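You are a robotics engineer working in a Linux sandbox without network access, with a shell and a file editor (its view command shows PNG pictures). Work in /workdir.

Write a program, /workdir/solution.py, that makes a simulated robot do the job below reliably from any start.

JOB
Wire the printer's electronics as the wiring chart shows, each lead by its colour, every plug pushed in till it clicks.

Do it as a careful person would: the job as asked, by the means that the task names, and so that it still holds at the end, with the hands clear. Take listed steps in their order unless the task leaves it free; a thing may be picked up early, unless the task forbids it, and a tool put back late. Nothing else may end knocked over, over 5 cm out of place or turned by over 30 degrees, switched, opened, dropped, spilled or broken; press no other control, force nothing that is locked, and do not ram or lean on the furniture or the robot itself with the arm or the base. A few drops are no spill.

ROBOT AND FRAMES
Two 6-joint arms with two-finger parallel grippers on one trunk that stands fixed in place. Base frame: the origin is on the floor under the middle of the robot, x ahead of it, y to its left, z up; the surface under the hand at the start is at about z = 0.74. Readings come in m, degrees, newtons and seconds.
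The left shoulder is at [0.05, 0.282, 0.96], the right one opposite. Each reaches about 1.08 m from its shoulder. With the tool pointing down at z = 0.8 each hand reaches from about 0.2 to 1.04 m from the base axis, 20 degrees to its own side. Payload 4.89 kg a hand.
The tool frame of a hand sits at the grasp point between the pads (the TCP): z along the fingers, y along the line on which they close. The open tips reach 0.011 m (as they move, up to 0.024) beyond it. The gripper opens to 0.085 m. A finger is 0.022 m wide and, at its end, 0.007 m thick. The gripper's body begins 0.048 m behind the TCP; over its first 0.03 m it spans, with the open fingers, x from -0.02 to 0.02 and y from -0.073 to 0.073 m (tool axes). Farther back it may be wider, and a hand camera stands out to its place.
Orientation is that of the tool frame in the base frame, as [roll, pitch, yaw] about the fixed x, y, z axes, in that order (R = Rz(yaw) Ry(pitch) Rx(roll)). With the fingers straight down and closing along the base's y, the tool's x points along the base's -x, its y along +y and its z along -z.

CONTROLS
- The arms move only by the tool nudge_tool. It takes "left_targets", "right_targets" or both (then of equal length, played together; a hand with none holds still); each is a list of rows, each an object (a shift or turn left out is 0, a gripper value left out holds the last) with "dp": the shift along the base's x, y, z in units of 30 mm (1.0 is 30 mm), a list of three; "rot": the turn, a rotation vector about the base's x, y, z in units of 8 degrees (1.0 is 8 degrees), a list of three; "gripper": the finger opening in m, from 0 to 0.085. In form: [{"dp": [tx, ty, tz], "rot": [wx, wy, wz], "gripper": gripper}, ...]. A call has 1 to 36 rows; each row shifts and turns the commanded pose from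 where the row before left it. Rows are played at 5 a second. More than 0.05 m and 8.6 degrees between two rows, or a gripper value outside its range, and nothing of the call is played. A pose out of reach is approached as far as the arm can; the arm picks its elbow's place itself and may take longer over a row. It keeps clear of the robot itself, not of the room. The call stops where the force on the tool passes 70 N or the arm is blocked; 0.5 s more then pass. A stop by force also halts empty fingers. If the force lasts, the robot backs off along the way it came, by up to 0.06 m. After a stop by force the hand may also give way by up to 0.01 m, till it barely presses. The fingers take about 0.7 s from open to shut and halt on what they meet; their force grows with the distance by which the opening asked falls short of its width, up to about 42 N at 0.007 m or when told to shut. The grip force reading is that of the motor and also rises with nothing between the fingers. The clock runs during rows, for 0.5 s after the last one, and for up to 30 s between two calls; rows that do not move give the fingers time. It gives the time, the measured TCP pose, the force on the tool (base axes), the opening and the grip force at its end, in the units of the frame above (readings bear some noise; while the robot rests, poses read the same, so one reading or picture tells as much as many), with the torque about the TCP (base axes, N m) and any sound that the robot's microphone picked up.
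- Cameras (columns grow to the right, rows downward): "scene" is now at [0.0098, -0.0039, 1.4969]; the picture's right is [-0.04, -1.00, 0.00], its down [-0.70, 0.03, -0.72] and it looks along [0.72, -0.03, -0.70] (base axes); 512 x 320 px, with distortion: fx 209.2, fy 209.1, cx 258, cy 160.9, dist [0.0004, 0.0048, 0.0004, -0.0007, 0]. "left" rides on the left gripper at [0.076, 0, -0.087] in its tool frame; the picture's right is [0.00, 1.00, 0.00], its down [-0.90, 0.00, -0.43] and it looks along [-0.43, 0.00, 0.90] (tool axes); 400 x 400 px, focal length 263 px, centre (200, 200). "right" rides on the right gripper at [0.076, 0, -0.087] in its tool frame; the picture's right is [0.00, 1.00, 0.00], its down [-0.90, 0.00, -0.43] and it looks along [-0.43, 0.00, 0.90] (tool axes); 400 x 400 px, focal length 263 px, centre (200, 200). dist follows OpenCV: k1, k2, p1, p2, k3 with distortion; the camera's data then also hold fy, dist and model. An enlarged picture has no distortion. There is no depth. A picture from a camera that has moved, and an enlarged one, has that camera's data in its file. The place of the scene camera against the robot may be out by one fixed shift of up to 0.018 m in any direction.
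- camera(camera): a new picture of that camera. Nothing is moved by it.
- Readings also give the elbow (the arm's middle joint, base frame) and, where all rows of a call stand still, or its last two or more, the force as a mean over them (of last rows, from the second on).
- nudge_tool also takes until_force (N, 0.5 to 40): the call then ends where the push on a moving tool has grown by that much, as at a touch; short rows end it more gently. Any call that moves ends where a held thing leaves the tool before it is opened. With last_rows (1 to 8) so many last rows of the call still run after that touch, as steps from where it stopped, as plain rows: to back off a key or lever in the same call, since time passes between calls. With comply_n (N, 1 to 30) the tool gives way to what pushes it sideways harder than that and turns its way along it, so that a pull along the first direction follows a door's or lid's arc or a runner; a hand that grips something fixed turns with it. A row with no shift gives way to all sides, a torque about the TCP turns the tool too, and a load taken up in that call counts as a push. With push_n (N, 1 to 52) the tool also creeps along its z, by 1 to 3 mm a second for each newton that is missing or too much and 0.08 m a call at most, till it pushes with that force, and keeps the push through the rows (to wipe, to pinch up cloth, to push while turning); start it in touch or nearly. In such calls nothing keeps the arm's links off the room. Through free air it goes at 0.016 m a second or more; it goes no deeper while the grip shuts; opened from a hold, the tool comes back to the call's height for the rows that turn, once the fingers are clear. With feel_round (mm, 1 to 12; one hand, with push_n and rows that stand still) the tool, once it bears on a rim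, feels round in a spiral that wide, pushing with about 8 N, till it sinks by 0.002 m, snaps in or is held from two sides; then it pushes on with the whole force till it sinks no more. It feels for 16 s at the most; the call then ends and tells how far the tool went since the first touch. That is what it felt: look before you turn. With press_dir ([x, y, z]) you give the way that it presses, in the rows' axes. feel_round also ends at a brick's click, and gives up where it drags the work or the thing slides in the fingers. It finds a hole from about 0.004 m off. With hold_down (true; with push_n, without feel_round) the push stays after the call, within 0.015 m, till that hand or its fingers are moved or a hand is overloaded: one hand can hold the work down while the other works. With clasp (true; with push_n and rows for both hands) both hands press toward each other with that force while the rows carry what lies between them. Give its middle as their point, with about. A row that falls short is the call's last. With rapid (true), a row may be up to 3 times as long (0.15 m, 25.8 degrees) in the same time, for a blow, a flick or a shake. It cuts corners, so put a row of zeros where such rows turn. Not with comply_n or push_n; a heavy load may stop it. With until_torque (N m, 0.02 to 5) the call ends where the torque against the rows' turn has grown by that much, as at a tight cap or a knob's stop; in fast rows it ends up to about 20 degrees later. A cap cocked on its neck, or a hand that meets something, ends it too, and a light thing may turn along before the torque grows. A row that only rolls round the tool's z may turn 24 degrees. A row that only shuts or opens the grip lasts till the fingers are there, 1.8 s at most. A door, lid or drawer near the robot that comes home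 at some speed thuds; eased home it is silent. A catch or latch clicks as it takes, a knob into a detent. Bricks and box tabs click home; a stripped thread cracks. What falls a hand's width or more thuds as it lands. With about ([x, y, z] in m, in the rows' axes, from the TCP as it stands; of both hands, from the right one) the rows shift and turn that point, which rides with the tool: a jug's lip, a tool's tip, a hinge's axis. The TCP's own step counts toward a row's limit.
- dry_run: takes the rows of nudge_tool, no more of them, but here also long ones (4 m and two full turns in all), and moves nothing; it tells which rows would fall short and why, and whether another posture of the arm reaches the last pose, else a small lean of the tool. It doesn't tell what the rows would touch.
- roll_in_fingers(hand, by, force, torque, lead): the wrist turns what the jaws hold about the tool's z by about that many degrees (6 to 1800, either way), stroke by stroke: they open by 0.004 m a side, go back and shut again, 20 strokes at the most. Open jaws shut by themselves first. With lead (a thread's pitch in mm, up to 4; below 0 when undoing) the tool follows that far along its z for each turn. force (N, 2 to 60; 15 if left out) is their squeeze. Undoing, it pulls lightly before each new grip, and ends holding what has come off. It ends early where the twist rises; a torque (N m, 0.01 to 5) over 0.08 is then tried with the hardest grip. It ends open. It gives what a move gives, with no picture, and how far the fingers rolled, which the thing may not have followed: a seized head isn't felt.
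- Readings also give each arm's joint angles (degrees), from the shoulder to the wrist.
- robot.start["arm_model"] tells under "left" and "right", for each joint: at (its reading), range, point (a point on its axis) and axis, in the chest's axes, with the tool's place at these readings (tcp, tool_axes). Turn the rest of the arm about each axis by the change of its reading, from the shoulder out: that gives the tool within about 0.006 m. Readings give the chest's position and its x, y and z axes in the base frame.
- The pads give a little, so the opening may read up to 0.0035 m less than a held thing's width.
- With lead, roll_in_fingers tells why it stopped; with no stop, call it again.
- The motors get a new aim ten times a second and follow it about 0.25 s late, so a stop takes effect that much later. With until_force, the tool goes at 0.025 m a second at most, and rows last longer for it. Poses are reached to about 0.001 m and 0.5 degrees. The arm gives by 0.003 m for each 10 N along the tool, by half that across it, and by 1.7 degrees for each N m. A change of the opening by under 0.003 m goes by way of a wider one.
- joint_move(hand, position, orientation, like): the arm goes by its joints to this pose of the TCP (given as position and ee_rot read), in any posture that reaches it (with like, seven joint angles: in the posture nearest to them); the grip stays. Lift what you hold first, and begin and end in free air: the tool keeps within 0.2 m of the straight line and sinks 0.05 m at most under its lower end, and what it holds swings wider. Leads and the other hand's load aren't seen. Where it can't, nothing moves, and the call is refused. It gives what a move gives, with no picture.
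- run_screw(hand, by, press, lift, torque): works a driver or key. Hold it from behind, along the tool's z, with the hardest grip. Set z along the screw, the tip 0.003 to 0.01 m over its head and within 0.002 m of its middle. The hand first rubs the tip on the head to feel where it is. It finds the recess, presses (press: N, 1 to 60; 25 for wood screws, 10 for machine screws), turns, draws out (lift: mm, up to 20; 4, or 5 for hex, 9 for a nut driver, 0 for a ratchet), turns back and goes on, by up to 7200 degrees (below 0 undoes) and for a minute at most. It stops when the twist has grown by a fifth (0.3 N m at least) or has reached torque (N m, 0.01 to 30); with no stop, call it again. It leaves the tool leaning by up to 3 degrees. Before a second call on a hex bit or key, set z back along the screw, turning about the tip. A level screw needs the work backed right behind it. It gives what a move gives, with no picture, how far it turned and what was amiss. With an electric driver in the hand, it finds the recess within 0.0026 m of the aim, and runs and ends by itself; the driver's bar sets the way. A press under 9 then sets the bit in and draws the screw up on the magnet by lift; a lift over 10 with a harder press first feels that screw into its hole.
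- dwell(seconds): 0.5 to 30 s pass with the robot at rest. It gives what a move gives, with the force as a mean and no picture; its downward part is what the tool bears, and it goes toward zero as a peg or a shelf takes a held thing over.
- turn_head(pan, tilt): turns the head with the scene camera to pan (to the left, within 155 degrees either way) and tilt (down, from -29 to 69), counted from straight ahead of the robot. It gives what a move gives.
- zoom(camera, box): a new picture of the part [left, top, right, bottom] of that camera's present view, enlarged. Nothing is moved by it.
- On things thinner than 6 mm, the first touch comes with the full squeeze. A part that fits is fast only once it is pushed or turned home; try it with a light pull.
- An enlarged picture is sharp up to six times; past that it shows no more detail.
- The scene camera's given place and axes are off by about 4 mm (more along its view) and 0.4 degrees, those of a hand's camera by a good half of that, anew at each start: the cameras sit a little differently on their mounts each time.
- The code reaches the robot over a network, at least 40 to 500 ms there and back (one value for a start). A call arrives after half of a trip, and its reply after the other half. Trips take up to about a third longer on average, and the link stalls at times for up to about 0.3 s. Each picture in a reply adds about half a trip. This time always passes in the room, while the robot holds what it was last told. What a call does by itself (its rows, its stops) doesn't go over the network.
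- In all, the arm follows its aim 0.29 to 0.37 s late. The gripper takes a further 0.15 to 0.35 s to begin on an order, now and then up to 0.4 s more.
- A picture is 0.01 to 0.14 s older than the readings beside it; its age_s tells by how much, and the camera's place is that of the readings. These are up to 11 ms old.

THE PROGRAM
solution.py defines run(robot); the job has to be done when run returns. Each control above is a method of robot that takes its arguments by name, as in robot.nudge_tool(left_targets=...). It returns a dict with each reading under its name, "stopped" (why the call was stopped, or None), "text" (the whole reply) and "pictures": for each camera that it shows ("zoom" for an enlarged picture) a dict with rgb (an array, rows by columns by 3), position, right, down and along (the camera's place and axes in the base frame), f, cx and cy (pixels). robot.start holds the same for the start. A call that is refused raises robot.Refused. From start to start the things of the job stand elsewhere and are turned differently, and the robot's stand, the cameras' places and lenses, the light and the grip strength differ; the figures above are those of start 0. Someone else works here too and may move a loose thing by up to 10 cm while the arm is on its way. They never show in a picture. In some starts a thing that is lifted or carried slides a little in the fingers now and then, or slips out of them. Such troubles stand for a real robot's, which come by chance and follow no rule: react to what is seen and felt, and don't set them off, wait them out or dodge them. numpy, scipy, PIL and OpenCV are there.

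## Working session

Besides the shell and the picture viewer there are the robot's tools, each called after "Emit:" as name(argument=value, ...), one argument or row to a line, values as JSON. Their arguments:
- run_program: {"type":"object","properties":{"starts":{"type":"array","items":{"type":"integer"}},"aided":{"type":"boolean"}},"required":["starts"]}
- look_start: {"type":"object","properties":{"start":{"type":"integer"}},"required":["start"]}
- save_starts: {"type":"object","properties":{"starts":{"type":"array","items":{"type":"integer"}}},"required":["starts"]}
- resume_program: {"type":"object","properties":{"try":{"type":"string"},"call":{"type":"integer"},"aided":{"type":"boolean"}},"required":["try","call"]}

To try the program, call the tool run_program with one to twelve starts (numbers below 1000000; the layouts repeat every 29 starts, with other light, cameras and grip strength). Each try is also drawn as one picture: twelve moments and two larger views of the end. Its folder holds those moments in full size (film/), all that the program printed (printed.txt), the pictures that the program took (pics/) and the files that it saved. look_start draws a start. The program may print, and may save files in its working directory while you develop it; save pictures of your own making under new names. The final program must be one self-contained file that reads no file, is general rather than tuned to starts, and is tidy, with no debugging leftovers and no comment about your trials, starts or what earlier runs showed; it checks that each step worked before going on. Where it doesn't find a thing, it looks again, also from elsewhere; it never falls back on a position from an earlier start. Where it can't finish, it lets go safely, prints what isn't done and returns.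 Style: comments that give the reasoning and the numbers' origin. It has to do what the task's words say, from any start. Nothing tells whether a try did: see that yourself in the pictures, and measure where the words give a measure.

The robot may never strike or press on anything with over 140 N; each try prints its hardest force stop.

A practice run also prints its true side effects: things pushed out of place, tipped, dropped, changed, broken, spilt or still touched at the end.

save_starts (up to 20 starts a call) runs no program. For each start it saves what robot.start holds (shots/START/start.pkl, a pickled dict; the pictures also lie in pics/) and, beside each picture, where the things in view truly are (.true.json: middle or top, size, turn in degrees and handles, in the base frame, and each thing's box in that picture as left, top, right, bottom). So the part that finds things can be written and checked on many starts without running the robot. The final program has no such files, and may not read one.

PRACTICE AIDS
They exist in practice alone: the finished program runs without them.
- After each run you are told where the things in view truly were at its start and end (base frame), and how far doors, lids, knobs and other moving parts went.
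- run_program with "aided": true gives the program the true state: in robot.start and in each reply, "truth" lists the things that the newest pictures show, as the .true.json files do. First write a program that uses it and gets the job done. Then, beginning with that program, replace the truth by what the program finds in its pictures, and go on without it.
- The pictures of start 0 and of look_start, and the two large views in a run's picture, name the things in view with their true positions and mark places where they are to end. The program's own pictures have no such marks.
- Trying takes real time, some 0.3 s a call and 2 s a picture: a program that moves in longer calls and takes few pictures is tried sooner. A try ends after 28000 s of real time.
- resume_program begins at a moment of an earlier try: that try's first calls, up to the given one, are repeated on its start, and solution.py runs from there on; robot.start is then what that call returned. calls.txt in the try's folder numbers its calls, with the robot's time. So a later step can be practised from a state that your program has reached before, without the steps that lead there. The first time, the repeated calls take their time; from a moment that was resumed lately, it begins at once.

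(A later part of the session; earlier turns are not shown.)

View /tmp/a.png

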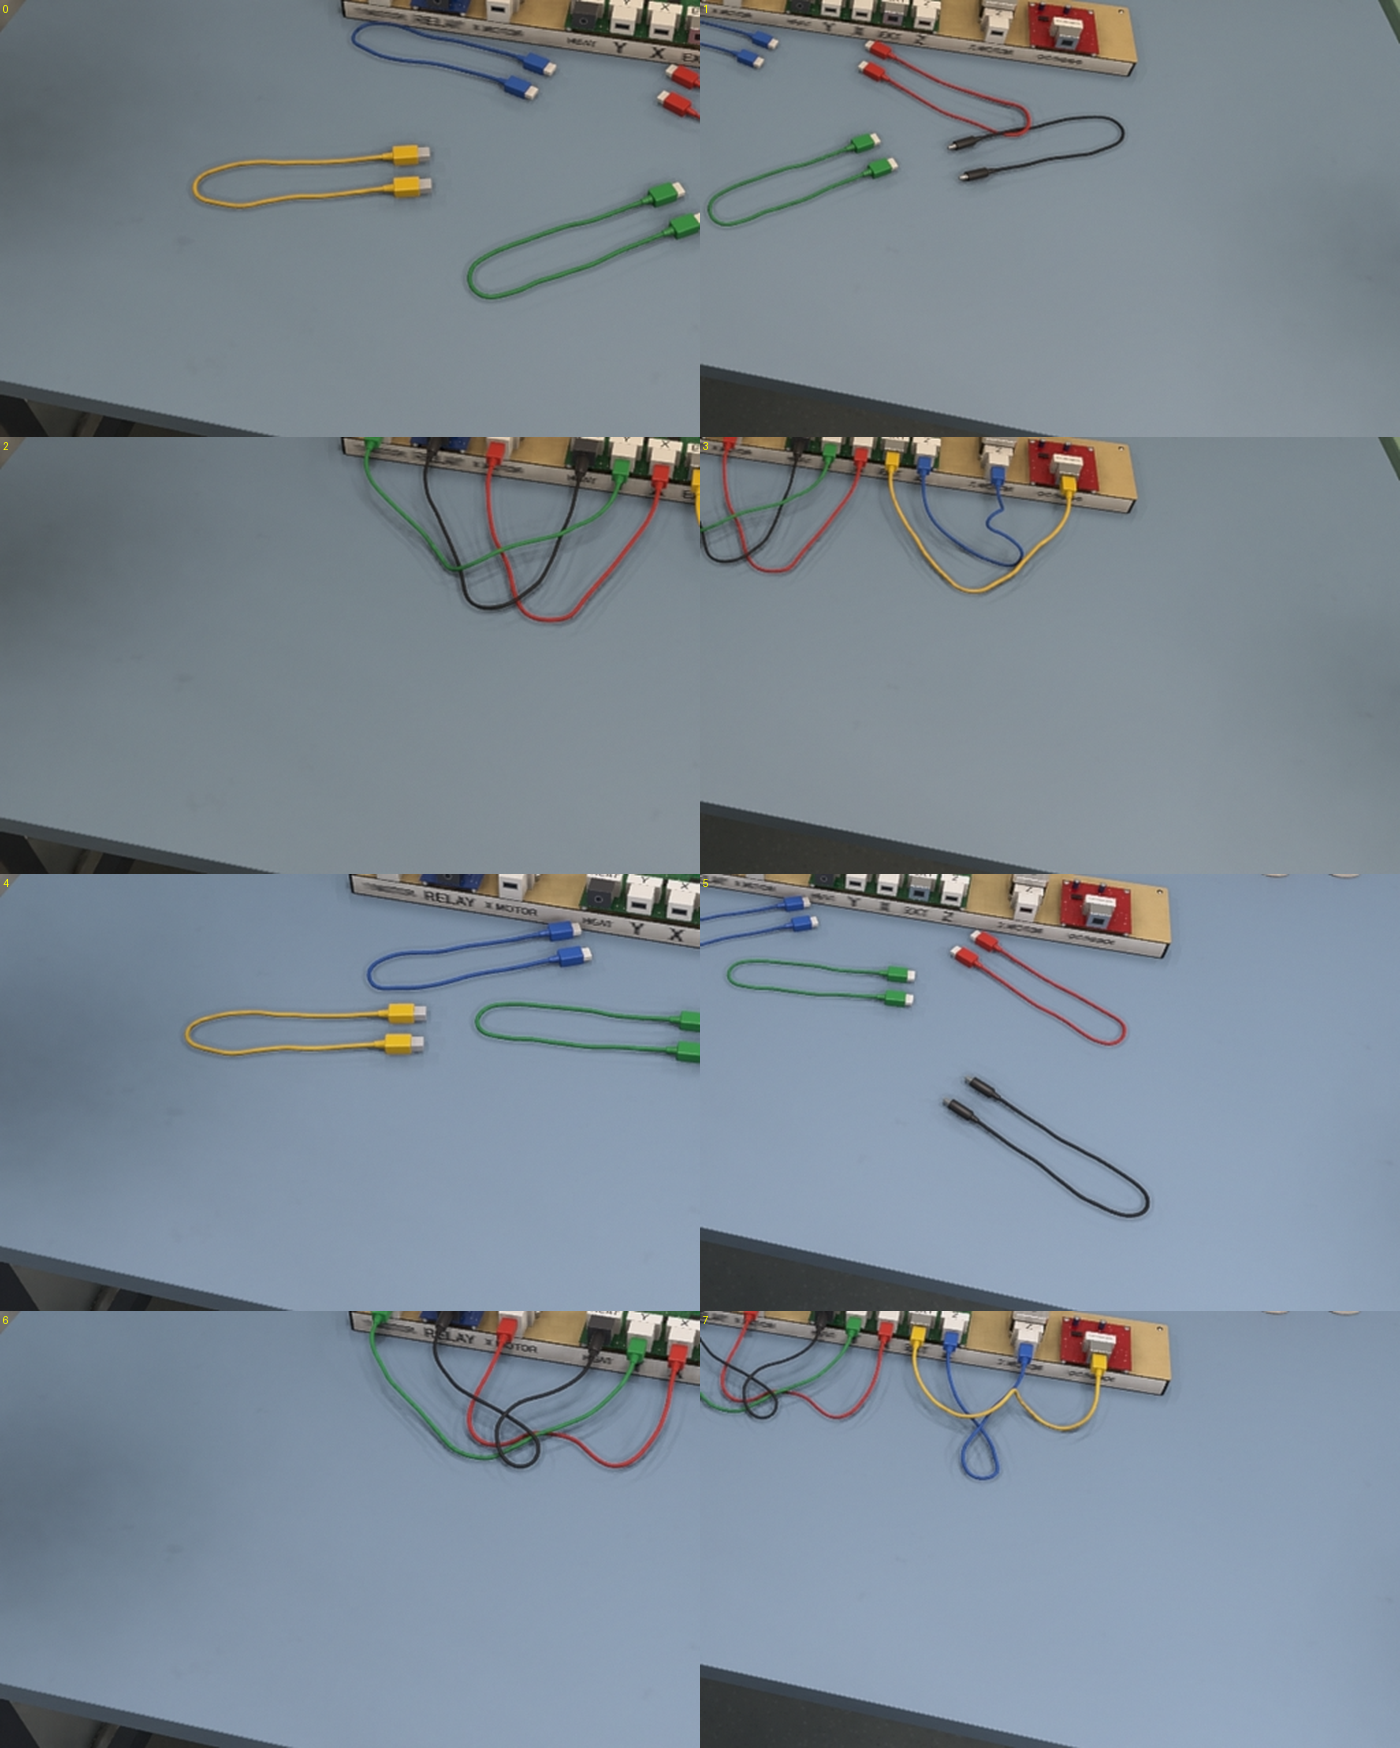

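```bash
cd /workdir/dev; wc -l p*.py; cat build.sh; cat p1_base.py
```

```text
  308 p1_base.py
  123 p2_board.py
  253 p3_leads.py
  373 p4_plan.py
  305 p5_act.py
 1362 total
#!/bin/bash
cd /workdir/dev; cat p[0-9]_*.py $1 > ../solution.py; python3 -c "import ast;ast.parse(open('../solution.py').read())"
from dataclasses import dataclass

import cv2
import numpy as np
from scipy import ndimage
from scipy.optimize import least_squares
from scipy.spatial.transform import Rotation
import pickle, time  #DBG
np.set_printoptions(precision=4, suppress=True, linewidth=200)  #DBG
LOG = None  #DBG
def log(*a):  #DBG
    global LOG  #DBG
    if LOG is None: LOG = open("log.txt", "w")  #DBG
    print(*a, file=LOG); LOG.flush()  #DBG
def keep(name, obj):  #DBG
    pickle.dump(obj, open(name + ".pkl", "wb"))  #DBG

TABLE = 0.74
HANDS = ("left", "right")
SIDE = {"left": 1, "right": -1}
OTHER = {"left": "right", "right": "left"}
UP = np.array([0.0, 0.0, 1.0])

# The board's frame: origin in the mouth of the controller's middle socket, x into the
# sockets, y to the left.  Its dimensions were triangulated with the hand cameras.
MOUTH_HEIGHT = 0.044
SOCKET_Y = {"Y MOTOR": 0.300, "RELAY": 0.235, "X MOTOR": 0.170, "HEAT": 0.080, "Y": 0.040,
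            "X": 0.0, "EXT": -0.040, "Z": -0.080, "Z MOTOR": -0.170, "EXTRUDER": -0.255}
WHITE_SOCKETS = ("Y MOTOR", "X MOTOR", "Y", "X", "Z", "Z MOTOR")
CHART = {"red": ("X", "X MOTOR"), "green": ("Y", "Y MOTOR"), "blue": ("Z", "Z MOTOR"),
         "yellow": ("EXT", "EXTRUDER"), "black": ("HEAT", "RELAY")}


# ---------------------------------------------------------------- geometry

def frame(yaw, pitch=0.0, roll=0.0):
    """Axes that point along yaw, nose up by pitch, rolled about their own x."""
    turns = np.radians([yaw, pitch, roll])
    (cy, cp, cr), (sy, sp, sr) = np.cos(turns), np.sin(turns)
    level = np.array([[cy * cp, -sy, -cy * sp], [sy * cp, cy, -sy * sp], [sp, 0, cp]])
    return level @ np.array([[1, 0, 0], [0, cr, -sr], [0, sr, cr]])


def angles(axes):
    """The yaw, pitch and roll from which frame() builds these axes."""
    return np.degrees([np.arctan2(axes[1, 0], axes[0, 0]), np.arcsin(np.clip(axes[2, 0], -1, 1)),
                       np.arctan2(axes[2, 1], axes[2, 2])])


def heading(direction):
    return np.degrees(np.arctan2(direction[1], direction[0]))


def wrap(degrees):
    return (degrees + 180.0) % 360.0 - 180.0


class Pose:
    """A place and axes in the base frame; a * b is the pose b given in a's axes."""

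    def __init__(self, place, axes=None):
        self.place = np.array(place, float)
        self.axes = np.eye(3) if axes is None else axes

    def __mul__(self, other):
        return Pose(self.at(other.place), self.axes @ other.axes)

    def inverse(self):
        return Pose(-self.place @ self.axes, self.axes.T)

    def at(self, points):
        return self.place + np.asarray(points, float) @ self.axes.T

    def local(self, points):
        return (np.asarray(points, float) - self.place) @ self.axes

    def shifted(self, by):
        return Pose(self.place + by, self.axes)

    @property
    def yaw(self):
        return angles(self.axes)[0]
    def __repr__(self):  #DBG
        return "[%.4f %.4f %.4f | %.1f %.1f %.1f]" % (*self.place, *angles(self.axes))  #DBG


# A hand's Pose has x forward (away from its camera), z up the fingers and y on the closing
# line, so that frame(0) is "fingers down, camera towards the robot".
TOOL_AXES = np.diag([-1.0, 1.0, -1.0])


# ---------------------------------------------------------------- pictures

class View:
    """A picture with its camera's pose (x right, y down, z along the view)."""

    def __init__(self, picture):
        self.rgb = picture["rgb"]
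        self.given = Pose(picture["position"],
                          np.array([picture["right"], picture["down"], picture["along"]]).T)
        self.pose = self.given
        self.f = picture["f"]
        self.free_rows = len(self.rgb)  # Rows above the camera's own fingers.
        # The given centre counts from the pixels' corner, OpenCV from their middle.
        self.centre = np.array([picture["cx"], picture["cy"]]) - 0.5

    def correct(self, error):
        """Applies a camera's mounting error: a shift (m) and a turn (rad) in its own axes."""
        self.pose = self.given * Pose(error[:3], Rotation.from_rotvec(error[3:]).as_matrix())
        return self

    def project(self, points):
        q = self.pose.local(points)
        return self.centre + self.f * q[..., :2] / np.maximum(q[..., 2:], 1e-3)

    def shows(self, points, margin=0):
        uv = self.project(points)
        return np.all((uv >= margin) & (uv < np.array(self.rgb.shape[1::-1]) - 1 - margin), -1)

    def box_round(self, points):
        """The zoom box that holds these points, at most six times enlarged."""
        size = np.array(self.rgb.shape[1::-1], float)
        uv = np.clip(self.project(points), 0, size)
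        half = size / 2 * np.clip((np.ptp(uv, axis=0) / size).max(), 1 / 6, 1)
        middle = np.clip((uv.min(0) + uv.max(0)) / 2, half, size - half)
        return [int(round(v)) for v in (*(middle - half), *(middle + half))]

    def flatten(self, origin, column_step, row_step, size, image=None):
        """The picture laid on a plane: pixel (c, r) shows origin + c * column_step + r * row_step."""
        lens = np.array([[self.f, 0, self.centre[0]], [0, self.f, self.centre[1]], [0, 0, 1]])
        plane = np.array([column_step, row_step, origin - self.pose.place]).T
        return cv2.warpPerspective(self.rgb if image is None else image,
                                   lens @ self.pose.axes.T @ plane, size,
                                   flags=cv2.INTER_LINEAR | cv2.WARP_INVERSE_MAP)


def tint(rgb):
    """Log red/green, log blue/green and log brightness: light and colour cast only add to these."""
    logs = np.log(np.asarray(rgb, np.float32) + 4)
    return np.stack([logs[..., 0] - logs[..., 1], logs[..., 2] - logs[..., 1], logs.mean(-1)], -1)


def box_corners(low, high):
    return np.array([[x, y, z] for x in (low[0], high[0]) for y in (low[1], high[1])
                     for z in (low[2], high[2])])


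# ---------------------------------------------------------------- the robot

# From the hand's TCP: its camera, and its fingertips at openings up to 0.03 m.
CAMERA_PLACE = np.array([-0.0757, 0.0, 0.0870])
FINGERTIP = 0.0242
FIRST_JOINT = {hand: np.array([0.06, 0.42 * SIDE[hand], 0.96]) for hand in HANDS}
REST = {"dp": [0, 0, 0]}


def arm_posture(hand, pose):
    """How far the arm is stretched (1 = straight), the last joint's angle and the forearm's end.

    The lengths are those of robot.start["arm_model"]."""
    wrist = pose.at([0, 0, 0.142]) - FIRST_JOINT[hand]
    bearing = np.arctan2(wrist[1], wrist[0]) + SIDE[hand] * np.arcsin(
        min(1.0, 0.134 / np.hypot(wrist[0], wrist[1])))
    across = np.array([-np.sin(bearing), np.cos(bearing), 0])
    link = np.cross(across, pose.axes[:, 2])
    link /= np.linalg.norm(link)
    span = wrist + 0.1 * (pose.axes[:, 2] - link)
    span -= (span @ across) * across
    last_joint = np.degrees(np.arctan2(-link @ pose.axes[:, 1], link @ pose.axes[:, 0]))
    return np.linalg.norm(span) / 0.817, last_joint, FIRST_JOINT[hand] + span


def way_between(hand, begin, goal, step):
    """Poses on the straight line to the goal, at most step (m) and 8 degrees apart."""
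    first = angles(begin.axes)
    change = wrap(angles(goal.axes) - first)
    # The last joint ends at 175 degrees either way, so it may have to go the long way round.
    joint_change = arm_posture(hand, goal)[1] - arm_posture(hand, begin)[1]
    change[0] += 360 * round((joint_change - change[0]) / 360)
    shift = goal.place - begin.place
    turn = np.hypot(abs(change[0]) + abs(change[2]) / 2, np.hypot(change[1], change[2]))
    count = max(1, int(np.ceil(max(np.linalg.norm(shift) / step, turn / 8))))
    return [Pose(begin.place + shift * part, frame(*(first + change * part)))
            for part in np.arange(1, count + 1) / count]


def row_between(begin, goal, gain=1.0):
    """The row for nudge_tool, whose units are 30 mm and 8 degrees."""
    turn = Rotation.from_matrix(goal.axes @ begin.axes.T).as_rotvec(degrees=True)
    return {"dp": list(gain * (goal.place - begin.place) / 0.03), "rot": list(gain * turn / 8)}


class Robot:
    """The robot's controls in terms of poses, with the latest readings."""

    # Out of the scene camera's view and the other arm's way; a wall stands on the left.
    HOME = {"left": Pose([0.46, 0.36, 1.2]), "right": Pose([0.46, -0.46, 1.2])}

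    def __init__(self, robot):
        self.robot = robot
        self.readings = dict(robot.start)
        self.sounds = []
        self.wall = np.inf
        self.errors = {camera: np.zeros(6) for camera in ("scene", *HANDS)}
        self.whole = {camera: View(p) for camera, p in robot.start["pictures"].items()}
        self.mounts = {hand: Pose(CAMERA_PLACE, self.pose(hand).axes.T @ self.whole[hand].given.axes)
                       for hand in HANDS}
        self.offsets = {hand: [self.whole[hand].given.place - self.pose(hand).at(CAMERA_PLACE)] for hand in HANDS}
        self.count = 0  #DBG

    def pose(self, hand):
        tool = Rotation.from_euler("xyz", self.readings[hand + "_ee_rot"], degrees=True)
        return Pose(self.readings[hand + "_position"], tool.as_matrix() @ TOOL_AXES)

    def opening(self, hand):
        return self.readings[hand + "_opening"]

    def force(self, hand):
        return np.array(self.readings[hand + "_wrist_force"])

    def reaches(self, hand, pose):
        """Whether an arm gets to a pose, clear of the wall and of the other hand at its home."""
        stretch, last_joint, forearm = arm_posture(hand, pose)
        arm = np.concatenate([np.linspace(FIRST_JOINT[hand], forearm, 8), pose.at([[0, 0, 0], [0, 0, 0.24]])])
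        apart = np.linalg.norm((arm - self.HOME[OTHER[hand]].place)[:, :2], axis=1).min()
        return 0.35 < stretch < 0.98 and abs(last_joint) < 170 and forearm[1] < self.wall - 0.07 and apart > 0.2

    def note(self, reply):
        self.count += 1  #DBG
        self.readings.update(reply)
        self.sounds += [line[6:].strip() for line in reply["text"].splitlines() if line.startswith("heard:")]
        return reply

    def heard(self, sound):
        """Whether the microphone has picked up this sound since it was last asked about."""
        found = any(sound in line for line in self.sounds)
        self.sounds = [line for line in self.sounds if sound not in line]
        return found

    def play(self, hand, rows, **options):
        """Plays rows, 36 to a call.  Returns why it stopped early, or None."""
        for first in range(0, len(rows), 36):
            reply = self.note(self.robot.nudge_tool(**{hand + "_targets": rows[first:first + 36]}, **options))
            log("   #%d t=%.1f" % (self.count, reply["t"]), hand, len(rows), self.pose(hand), "F", self.force(hand), "open", self.opening(hand), options or "", [l[:150] for l in reply["text"].split("\n") if not l.startswith(("left_", "right_", "t:", "chest", "head", "left j", "right j"))] or "")  #DBG
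            if reply["stopped"]:
                return reply["stopped"]
        return None

    def move(self, hand, *goals, step=0.045, opening=None, **options):
        """Moves through the goal poses on straight lines.  Returns whether it got there."""
        poses = [self.pose(hand)]
        for goal in goals:
            poses += way_between(hand, poses[-1], goal, step)
        rows = [row_between(a, b) for a, b in zip(poses, poses[1:])]
        if opening is not None:
            rows[0]["gripper"] = opening
        # The row of rest lets the arm, which follows 0.35 s late, stand still before a picture.
        stopped = self.play(hand, rows + [REST], **options)
        return not stopped and np.linalg.norm(goals[-1].place - self.pose(hand).place) < 0.008

    def settle(self, hand, goal, axes=np.eye(3), tolerance=0.0005):
        """Works off what is left of the way to the goal along the given axes (rows).

        The arm follows in steps of about 1 mm, so the later corrections are damped."""
        for gain in (1.0, 0.7, 0.6, 0.6, 0.5):
            now = self.pose(hand)
            turn = Rotation.from_matrix(goal.axes @ now.axes.T).magnitude()
            if np.abs(axes @ (goal.place - now.place)).max() < tolerance and turn < np.radians(0.7):
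                break
            self.play(hand, [row_between(now, goal, gain)])

    def grip(self, hand, opening):
        """Sets the fingers and waits for them; they may take 0.75 s to begin."""
        self.play(hand, [{"gripper": opening}, REST, REST])
        return self.opening(hand)

    def picture(self, camera, points, tag=""):
        """An enlarged picture of the part of the camera's view that holds these points."""
        whole = self.whole[camera]
        if camera != "scene":
            whole.given = self.pose(camera) * self.mounts[camera]
        box = whole.correct(self.errors[camera]).box_round(points)
        reply = self.note(self.robot.zoom(camera=camera, box=box))
        view = View(reply["pictures"]["zoom"])
        if camera != "scene":
            # A hand camera's given place lies a steady millimetre or so off the tool's reading.
            self.offsets[camera].append(view.given.place - whole.given.place)
            view.given = view.given.shifted(-np.median(self.offsets[camera], 0))
            finger = self.pose(camera).at([-0.012, 0, -FINGERTIP - 0.001])
            view.free_rows = max(0, int(view.correct(self.errors[camera]).project(finger)[1]))
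        log("   #%d picture" % self.count, camera, tag, box, list(reply) if self.count < 5 else "")  #DBG
        keep("v%04d_%s" % (self.count, tag), dict(picture={**reply["pictures"]["zoom"], "position": view.given.place}, free_rows=view.free_rows, camera=camera, error=self.errors[camera], tool=None if camera == "scene" else (self.pose(camera).place, self.pose(camera).axes), truth=reply.get("truth")))  #DBG
        return view.correct(self.errors[camera])

    def aim(self, hand, target, yaw, slope, distance, lead=0.0):
        """The hand pose whose camera sees target from that distance, looking down by slope.

        lead turns the fingers away from the target, so that they cover less of its surroundings."""
        camera = self.mounts[hand]
        camera_slope = np.degrees(np.arcsin(-camera.axes[2, 2]))
        axes = frame(yaw, camera_slope - slope + lead)
        return Pose(target - distance * frame(yaw, -slope)[:, 0] - axes @ camera.place, axes)

    def park(self, hand):
        """Lifts the hand clear of the leads and takes it home."""
        now = self.pose(hand)
        if np.linalg.norm(now.place - self.HOME[hand].place) > 0.05:
            self.move(hand, now.shifted(UP * max(0, TABLE + 0.13 - now.place[2])), self.HOME[hand])
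```

```bash
cd /workdir/dev; cat p2_board.py p3_leads.py
```

```text
# ---------------------------------------------------------------- the board

def spot_board(bot):
    """The board's rough pose from the scene camera, by its plywood and three circuit boards."""
    level, cell = TABLE + 0.025, 0.004
    view = bot.picture("scene", box_corners([0.55, -0.6, level], [1.2, 0.75, level]), "board")
    table = np.median(tint(view.flatten(np.array([0.5, -0.3, TABLE]), [0, 0.01, 0], [0.01, 0, 0],
                                        (60, 25))).reshape(-1, 3), 0)
    red_green, blue_green, _ = np.moveaxis(tint(view.rgb) - table, -1, 0)
    masks = np.stack([(blue_green < -0.3) & (red_green > 0.1) & (red_green < 0.6),
                      (blue_green < -0.3) & (red_green < -0.15),
                      red_green > 0.7,
                      blue_green > 0.2], -1).astype(np.float32)
    # Plywood, green, red and blue board as (x from, x to, y from, y to) in the board's frame.
    patches = [(0.0, 0.11, -0.345, 0.345), (0.005, 0.11, -0.102, 0.102),
               (0.005, 0.092, -0.300, -0.212), (0.005, 0.092, 0.206, 0.268)]
    x, y = np.meshgrid(np.arange(-0.02, 0.13, cell), np.arange(-0.37, 0.37, cell), indexing="ij")
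    model = np.stack([(x >= a) & (x <= b) & (y >= c) & (y <= d) for a, b, c, d in patches], -1)
    model[..., 0] &= ~model[..., 1:].any(-1)
    best = (0.0, None)
    for yaw in range(-20, 21):
        area = Pose([0.85, 0.05, level], frame(yaw))
        corner = np.array([-0.35, -0.8, 0])
        flat = view.flatten(area.at(corner), area.axes[:, 1] * cell, area.axes[:, 0] * cell, (400, 175), masks)
        _, score, _, (column, row) = cv2.minMaxLoc(
            cv2.matchTemplate(flat, model.astype(np.float32), cv2.TM_CCOEFF_NORMED))
        if score > best[0]:
            place = area.at(corner + [row * cell + 0.02, column * cell + 0.37, 0])
            best = score, Pose([place[0], place[1], TABLE + MOUTH_HEIGHT], area.axes)
    log("spot_board", best)  #DBG
    return best[1] if best[0] > 0.4 else None


def mouth_in(view, mouth, slack):
    """The pixel of a white socket's dark mouth (13.6 x 6 mm) within slack of its pose, or None."""
    cell = 0.00025
    y, z = np.meshgrid(np.arange(-40, 41) * cell, np.arange(-26, 27) * cell)
    blur = max(0.0006, 0.5 * np.linalg.norm(mouth.place - view.pose.place) / view.f) / cell
    model = ndimage.gaussian_filter(((abs(y) > 0.0068) | (abs(z) > 0.003)).astype(np.float32), blur)
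    reach = int(slack / cell)
    flat = view.flatten(mouth.at([0, -(40 + reach) * cell, -(26 + reach) * cell]), mouth.axes[:, 1] * cell,
                        mouth.axes[:, 2] * cell, (81 + 2 * reach, 53 + 2 * reach))
    flat = ndimage.gaussian_filter(flat.mean(-1, dtype=np.float32), 0.0004 / cell)
    scores = cv2.matchTemplate(flat, model, cv2.TM_CCOEFF_NORMED)
    _, score, _, (column, row) = cv2.minMaxLoc(scores)
    if score < 0.8 or not (0 < column < 2 * reach and 0 < row < 2 * reach):
        return None
    peak = [(a - c) / (2 * (a - 2 * b + c))
            for a, b, c in (scores[row, column - 1:column + 2], scores[row - 1:row + 2, column])]
    return view.project(mouth.at([0, (column + peak[0] - reach) * cell, (row + peak[1] - reach) * cell]))


def socket_pose(board, name):
    return board * Pose([0, SOCKET_Y[name], 0])


def fit_board(board, views, errors, slack):
    """Fits the board's pose and the cameras' mounting errors to the mouths seen in the views.

    Returns the board, the errors and how many mouths each camera contributed."""
    cameras = list(errors)
    sightings = []
    for camera, view in views:
        view.correct(errors[camera])
        mouths = {name: socket_pose(board, name) for name in WHITE_SOCKETS}
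        found = {name: mouth_in(view, mouth, slack) for name, mouth in mouths.items()
                 if view.shows(mouth.at([[0, 0.012, 0], [0, -0.012, 0]]), 4).all()}
        found = {name: pixel for name, pixel in found.items() if pixel is not None}
        if found:
            sightings.append((camera, view, np.array([[0, SOCKET_Y[name], 0] for name in found]),
                              np.array(list(found.values()))))
    # The task states how far the mounts may be off; the scene camera has an extra fixed shift.
    spread = np.concatenate([[0.01] * 3 + [0.007] * 3 if camera == "scene" else
                             [0.002, 0.002, 0.003] + [0.004] * 3 for camera in cameras])

    def unpack(v):
        return Pose(v[:3], frame(v[3])), dict(zip(cameras, (v[4:] * spread).reshape(-1, 6)))

    def misfit(v):
        pose, trial = unpack(v)
        parts = [[(v[2] - TABLE - MOUTH_HEIGHT) / 0.001], v[4:] / 2]
        for camera, view, points, pixels in sightings:
            # The hands' places are read to 0.1 mm; a scene camera pixel spans about 1 mm.
            noise = 0.0004 if camera == "scene" else 0.0001
            depth = view.correct(trial[camera]).pose.local(pose.at(points))[:, 2:]
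            parts.append(((view.project(pose.at(points)) - pixels) * depth / view.f / noise / 2).ravel())
        return np.concatenate(parts)

    begin = np.concatenate([board.place, [board.yaw], np.concatenate(list(errors.values())) / spread])
    fit = least_squares(misfit, begin, loss="soft_l1", x_scale=[1e-3] * 3 + [0.1] + [1] * len(spread))
    counts = {camera: sum(len(s[2]) for s in sightings if s[0] == camera) for camera in cameras}
    log("fit_board", unpack(fit.x)[0], counts, "rms", np.sqrt(np.mean(fit.fun[19:] ** 2)), "max", np.abs(fit.fun[19:]).max(), {c: np.round(np.r_[e[:3] * 1000, np.degrees(e[3:])], 2) for c, e in unpack(fit.x)[1].items()})  #DBG
    return *unpack(fit.x), counts


def measure_board(bot):
    """Finds the board to about 0.3 mm and calibrates the cameras on it.  None if it isn't found."""
    board = spot_board(bot)
    if board is None:
        return None
    views = [("scene", bot.picture("scene", board.at(box_corners([0, y - 0.17, 0], [0, y + 0.17, 0])), "cal"))
             for y in (-0.07, 0.19)]
    board, bot.errors, _ = fit_board(board, views, bot.errors, 0.012)
    bot.wall = board.place[1] + 0.72
    for hand in HANDS:
        # A mounting error turns with the hand while the board stays, so views from very
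        # different directions tell the two apart.
        y = 0.10 if hand == "left" else -0.07
        for yaw, slope, distance in ((-40, 50, 0.25), (0, 62, 0.24), (40, 45, 0.25), (0, 22, 0.22)):
            poses = [bot.aim(hand, board.at([0, y + SIDE[hand] * aside, 0]), board.yaw + yaw, slope, distance, 10)
                     for aside in np.arange(0, 0.2, 0.02)]
            pose = next((pose for pose in poses if bot.reaches(hand, pose)), None)
            if pose is not None:
                bot.move(hand, pose, opening=0.085)
                middle = board.local(pose.at(bot.mounts[hand].place))[1] + distance * np.sin(np.radians(yaw)) * np.cos(np.radians(slope))
                views.append((hand, bot.picture(hand, board.at([[0, middle - 0.13, 0], [0, middle + 0.13, 0]]), "cal")))
        bot.park(hand)
    keep("calviews", (board.place, board.axes))  #DBG
    for slack in (0.016, 0.003):
        board, bot.errors, counts = fit_board(board, views, bot.errors, slack)
    return board if min(counts.values()) >= 5 else None


# ---------------------------------------------------------------- the leads in pictures

# Each colour's chroma (see tint) less that of the table, as measured in both kinds of camera.
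CHROMA = {"red": (1.2, -0.25), "green": (-0.67, -0.73), "blue": (-0.30, 0.45), "yellow": (0.34, -1.26)}
# A plug's frame: origin in the middle of its 24 x 16 x 12 mm body, x towards the tip.  The
# black plug is round and 12 mm thick.  All were measured in enlarged pictures.
TIP_LENGTH = {"red": 0.008, "green": 0.008, "blue": 0.008, "yellow": 0.011, "black": 0.0095}
PLUG_WIDTH = {"red": 0.016, "green": 0.016, "blue": 0.016, "yellow": 0.016, "black": 0.012}
BODY_END, RELIEF_END, PLUG_RADIUS, CABLE_RADIUS = 0.012, 0.022, 0.006, 0.002


def plug_parts(colour):
    """The corners of the plug's coloured parts: body, strain relief and the cable's first 8 mm."""
    ring = np.array([frame(0, 0, turn)[:, 1] for turn in range(0, 360, 30)])

    def rod(*sections):
        return np.concatenate([ring * radius + [x, 0, 0] for x, radius in sections])

    if colour == "black":
        body = rod((BODY_END, 0.0055), (0.0115, PLUG_RADIUS), (-0.0105, PLUG_RADIUS), (-0.0125, 0.004))
    else:
        body = np.concatenate([box_corners([-0.0115, -0.008, -0.005], [BODY_END, 0.008, 0.005]),
                               box_corners([-0.0105, -0.008, -PLUG_RADIUS], [0.011, 0.008, PLUG_RADIUS])])
    return [body, rod((-0.011, 0.0035), (-RELIEF_END, 0.0027)),
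            rod((-RELIEF_END, CABLE_RADIUS), (-RELIEF_END - 0.008, CABLE_RADIUS))]


def ramp(values, low, high):
    return np.clip((values - low) / (high - low), 0, 1)


def sort_colours(tints, table, chroma, cell, close):
    """How much each cell is of each lead's colour, from 0 to 1.  table marks cells that may be table."""
    offset, brightness = tints[..., :2] - chroma, tints[..., 2]
    maps = {}
    for colour, (a, b) in CHROMA.items():
        along, across = (offset @ np.array(v, np.float32) / (a * a + b * b) for v in ((a, b), (b, -a)))
        # Seen from close by, a plug's top can be so glossy that only 0.4 of its colour is left.
        maps[colour] = ramp(along - abs(across), *((0.17, 0.37) if close else (0.25, 0.6)))
    # Black is darker than the table round it and about 0.2 warmer; a shadow keeps the table's hue.
    plain = table & (np.linalg.norm(offset, axis=-1) < 0.12)
    level = np.percentile(brightness[plain], 70) if plain.any() else brightness.max()
    weight = (plain & (abs(brightness - level) < 0.45)).astype(np.float32)
    window = (int(0.06 / cell),) * 2
    around = level + cv2.blur(weight * (brightness - level), window) / (cv2.blur(weight, window) + 0.01)
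    darkness, warmth = around - brightness, offset @ np.array([0.8, -0.6], np.float32)
    coloured = cv2.dilate(ramp(np.linalg.norm(offset, axis=-1), 0.35, 0.45), np.ones((3, 3)))
    # From afar a thin cable's hue is blurred away, but so are the deep shadows along the leads.
    deep = ramp(darkness, 1.4, 1.8) if close else ramp(darkness, 0.5, 0.8)
    maps["black"] = np.maximum(ramp(darkness, 0.25, 0.5) * ramp(warmth, 0.04, 0.12), deep) * (1 - coloured)
    return maps


def sits_right(view, colour, plug):
    """Whether a held plug's lower rear edge shows within 0.8 mm of its place in the hand's picture.

    A plug that tips in the fingers moves this edge by about 0.2 mm a degree."""
    cell, half = 0.0002, PLUG_WIDTH[colour] / 2
    edge = plug.at([-0.0113, 0, -0.0042 if colour == "black" else -0.005])
    upward = np.cross(edge - view.pose.place, plug.axes[:, 1])
    upward /= np.linalg.norm(upward)
    # The edge shows on both sides of the strain relief; a cable behind it seldom does.
    strength = 1
    for across in (plug.axes[:, 1], -plug.axes[:, 1]):
        strip = view.flatten(edge + across * (half - 0.0022) - 25 * cell * upward, across * cell, upward * cell, (7, 51))
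        strength = strength * np.linalg.norm(ndimage.gaussian_filter1d(tint(strip).mean(1), 1.2, 0, order=1), axis=1)
    log("  edge", colour, round((np.argmax(strength) - 25) * 0.2, 1), round(float(strength[22:29].max() / strength.max()), 2))  #DBG
    return strength[22:29].max() > 0.5 * strength.max()


class Ground:
    """Views from one place, laid on the xy plane of a pose in cells and sorted by the leads' colours."""

    def __init__(self, views, plane, low, high, cell, edge=None, chroma=None):
        """edge is a pose whose x = 0 ends the table; chroma is the table's, if it is known."""
        self.plane, self.low, self.cell = plane, np.array(low, float), cell
        self.eye = plane.local(views[0].pose.place)
        shape = tuple(((high - self.low) / cell).astype(int))
        self.grid = np.moveaxis(np.indices(shape), 0, -1)
        self.seen = np.zeros(shape, bool)
        self.maps = {colour: np.zeros(shape, np.float32) for colour in CHART}
        table = np.ones(shape, bool) if edge is None else edge.local(self.places(self.grid))[..., 0] < 0
        layout = self.places([0, 0]), plane.axes[:, 1] * cell, plane.axes[:, 0] * cell, shape[::-1]
        for view in views:
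            pixels_per_cell = cell * view.f / np.linalg.norm(view.pose.place - self.places(np.array(shape) / 2))
            tints = tint(view.flatten(*layout, cv2.GaussianBlur(view.rgb, (0, 0), max(0.5, 0.4 * pixels_per_cell))))
            free = np.zeros(view.rgb.shape[:2], np.float32)
            free[:view.free_rows] = 1
            shown = view.flatten(*layout, free) > 0.99
            if not (shown & table).any():
                continue
            self.chroma = np.median(tints[shown & table], 0)[:2] if chroma is None else chroma
            close = cell / pixels_per_cell < 0.0006
            for colour, values in sort_colours(tints, shown & table, self.chroma, cell, close).items():
                self.maps[colour][shown] = values[shown]
            self.seen |= shown
        self.table = table & self.seen
        self.things = np.minimum(sum(self.maps.values()), 1) * self.table
        self.leads = {colour: self.patches(values) for colour, values in self.maps.items()}

    def places(self, cells):
        flat = self.low + np.asarray(cells) * self.cell
        return self.plane.at(np.concatenate([flat, 0 * flat[..., :1]], -1))

    def cells(self, points):
        """Where points appear on the plane, as seen from the camera."""
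        rays = self.plane.local(points) - self.eye
        return (self.eye[:2] - rays[..., :2] * self.eye[2] / rays[..., 2:] - self.low) / self.cell

    def sample(self, values, cells):
        return ndimage.map_coordinates(values, np.moveaxis(cells, -1, 0), order=1)

    def outside(self, parts, pose, cells):
        """How far (m) cells lie outside the outline of convex parts at this pose; below 0 inside."""
        distances = []
        for part in parts:
            corners = self.cells(pose.at(part))
            hull = corners[cv2.convexHull(corners.astype(np.float32), returnPoints=False)[:, 0]]
            normals = (np.roll(hull, -1, 0) - hull) @ [[0, -1], [1, 0]]
            normals /= np.linalg.norm(normals, axis=1, keepdims=True) + 1e-9
            distances.append((cells @ normals.T - (hull * normals).sum(1)).max(-1))
        return np.min(distances, 0) * self.cell

    def matcher(self, colour, place, radius):
        """A function that gives the misfit between a plug's outline and the cells round a place.

        Cells of other colours count for nothing, as they may hide the plug."""
        middle, reach = self.cells(place).astype(int), int(radius / self.cell)
        window = tuple(slice(max(0, m - reach), max(0, m + reach)) for m in middle)
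        cells = self.grid[window][self.seen[window]]
        own = self.maps[colour][tuple(cells.T)]
        weight = np.clip(1 + own - self.things[tuple(cells.T)], 0, 1)
        parts = plug_parts(colour)

        def misfit(pose):
            inside = np.clip(0.5 - self.outside(parts, pose, cells) / (2 * self.cell), 0, 1)
            return weight * (inside - own)

        return misfit

    def likeness(self, colour, pose):
        """How well the colour fills the plug's outline and ends at it, up to 1."""
        cells = self.cells(pose.place).astype(int) + self.offsets(0.04)
        distance = self.outside(plug_parts(colour), pose, cells)
        own, things = self.sample(self.maps[colour], cells), self.sample(self.things, cells)
        inside, rim = distance < -0.001, (distance > 0.0012) & (distance < 0.004)
        return (own + 0.5 * np.maximum(things - own, 0))[inside].mean() - own[rim].mean()

    def offsets(self, radius):
        reach = int(radius / self.cell)
        return np.moveaxis(np.indices((2 * reach + 1,) * 2), 0, -1).reshape(-1, 2) - reach

    def plugs(self, colour, count):
        """The poses of up to count plugs of this colour that lie on the table, the clearest first."""
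        # A 10 mm square fits inside a plug's body, even in part under a cable, but inside no cable.
        filled = cv2.blur(self.maps[colour], (int(0.010 / self.cell),) * 2)
        filled *= ndimage.binary_dilation(self.table, iterations=int(0.008 / self.cell))
        solid = cv2.GaussianBlur(filled, (0, 0), 0.004 / self.cell)
        found = []
        for _ in range(count + 2):
            peak = np.array(np.unravel_index(np.argmax(solid), solid.shape))
            if solid[tuple(peak)] < 0.45:
                break
            pose = self.fit_plug(colour, self.places(peak))
            score = self.likeness(colour, pose)
            solid[np.linalg.norm(self.grid - peak, axis=-1) * self.cell < (0.019 if score > 0.7 else 0.01)] = 0
            if score > 0.55 and all(np.linalg.norm(pose.place - other.place) > 0.01 for _, other in found):
                found.append((score, pose))
            self.scores = getattr(self, "scores", []) + [(colour, round(float(score), 2), round(float(filled[tuple(peak)]), 2))]  #DBG
        return [pose for _, pose in sorted(found, key=lambda item: -item[0])[:count]]

    def fit_plug(self, colour, spot):
        """The lying plug that best explains the coloured patch at this spot of the plane."""
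        ray = self.plane.at(self.eye) - spot
        middle = spot + ray * (PLUG_RADIUS - CABLE_RADIUS) / ray[2]
        misfit = self.matcher(colour, middle, 0.034)

        def lying(v):
            return Pose(middle + [v[0] / 1000, v[1] / 1000, 0], frame(v[2]))

        trials = sorted(range(0, 360, 20), key=lambda yaw: np.sum(misfit(lying([0, 0, yaw])) ** 2))
        fits = [least_squares(lambda v: misfit(lying(v)), [0.0, 0.0, yaw], x_scale=[1, 1, 4], ftol=1e-3, max_nfev=15)
                for yaw in trials[:3]]
        return lying(min(fits, key=lambda fit: fit.cost).x)

    def clutter(self, pose, low, high, parts):
        """The area (mm2) that other things than these parts cover in a rectangle on the table."""
        x, y = np.meshgrid(*(np.arange(a, b, 0.001) for a, b in zip(low, high)))
        points = pose.at(np.stack([x, y, 0 * x], -1).reshape(-1, 3))
        cells = (self.plane.local(points)[:, :2] - self.low) / self.cell
        return self.sample(self.things, cells)[self.outside(parts, pose, cells) > 0.002].sum()

    def covered(self, colour, pose):
        """The area (mm2) of other colours on a plug's body."""
        cells = self.cells(pose.place).astype(int) + self.offsets(0.03)
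        cells = cells[self.outside(plug_parts(colour)[:1], pose, cells) < -0.001]
        other = self.sample(self.things, cells) - self.sample(self.maps[colour], cells)
        return self.area(np.maximum(other, 0))

    def area(self, cells):
        """The area (mm2) of a mask or map."""
        return cells.sum() * (self.cell * 1000) ** 2

    def patches(self, values):
        """The cells on the table in which a colour shows, without specks."""
        labels, _ = ndimage.label((values > 0.2) & self.table)
        large = np.bincount(labels.ravel(), values.ravel()) * self.cell ** 2 > 30e-6
        return large[labels] & (labels > 0)

    def crossings(self, lower, upper):
        """How often one lead's cells are cut in two by another's, which then lies on top."""
        near = np.ones((int(0.008 / self.cell),) * 2, np.uint8)
        bridged = lower | (cv2.dilate(upper.astype(np.uint8), near) & cv2.dilate(lower.astype(np.uint8), near))
        return ndimage.label(lower)[1] - len(np.unique(ndimage.label(bridged)[0][lower]))

    def follow(self, colour, start, yaw, length):
        """Points 8 mm apart along a cable from start on, by a beam search that bridges crossings."""
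        stride = 0.008 / self.cell
        own = cv2.GaussianBlur(self.maps[colour], (0, 0), 0.001 / self.cell)
        worth = np.maximum(own, 0.35 * self.things) * self.table - 0.4
        turns = np.radians(np.arange(-35, 36, 5))
        paths, headings, scores = self.cells(start)[None, None], np.radians([yaw - self.plane.yaw]), np.zeros(1)
        best = (0.0, paths[0])
        for _ in range(int(length / 0.008)):
            headings = (headings[:, None] + turns).ravel()
            scores = (scores[:, None] - 0.5 * turns ** 2).ravel()
            paths = np.repeat(paths, len(turns), 0)
            steps = stride * np.stack([np.cos(headings), np.sin(headings)], -1)
            scores += np.mean([self.sample(worth, paths[:, -1] + part * steps) for part in (0.33, 0.67, 1)], 0)
            paths = np.concatenate([paths, (paths[:, -1] + steps)[:, None]], 1)
            order = np.argsort(-scores)
            _, distinct = np.unique(np.round(paths[order, -1]), axis=0, return_index=True)
            kept = order[np.sort(distinct)[:60]]
            paths, headings, scores = paths[kept], headings[kept], scores[kept]
            if scores[0] > best[0]:
                best = scores[0], paths[0]
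        return self.places(best[1])

    def cable_at(self, colour, spot):
        """The pose of the cable where it passes within 8 mm of a spot, along it as the spot is; or None."""
        for radius in (0.012, 0.010):
            cells = self.cells(spot.place).astype(int) + self.offsets(radius)
            points = self.places(cells[self.sample(self.maps[colour], cells) > 0.5])
            points = points[np.linalg.norm(points - spot.place, axis=1) < radius]
            if len(points) * self.cell ** 2 < 40e-6:
                return None
            spread, axes = np.linalg.eigh(np.cov(points[:, :2].T))
            along = axes[:, 1] * np.sign(axes[:, 1] @ spot.axes[:2, 0])
            spot = Pose(points.mean(0), frame(heading(along)))
        # A strip 4 mm wide has a standard deviation of 1.2 mm across it.
        return spot if spread[0] < 0.002 ** 2 else None
```

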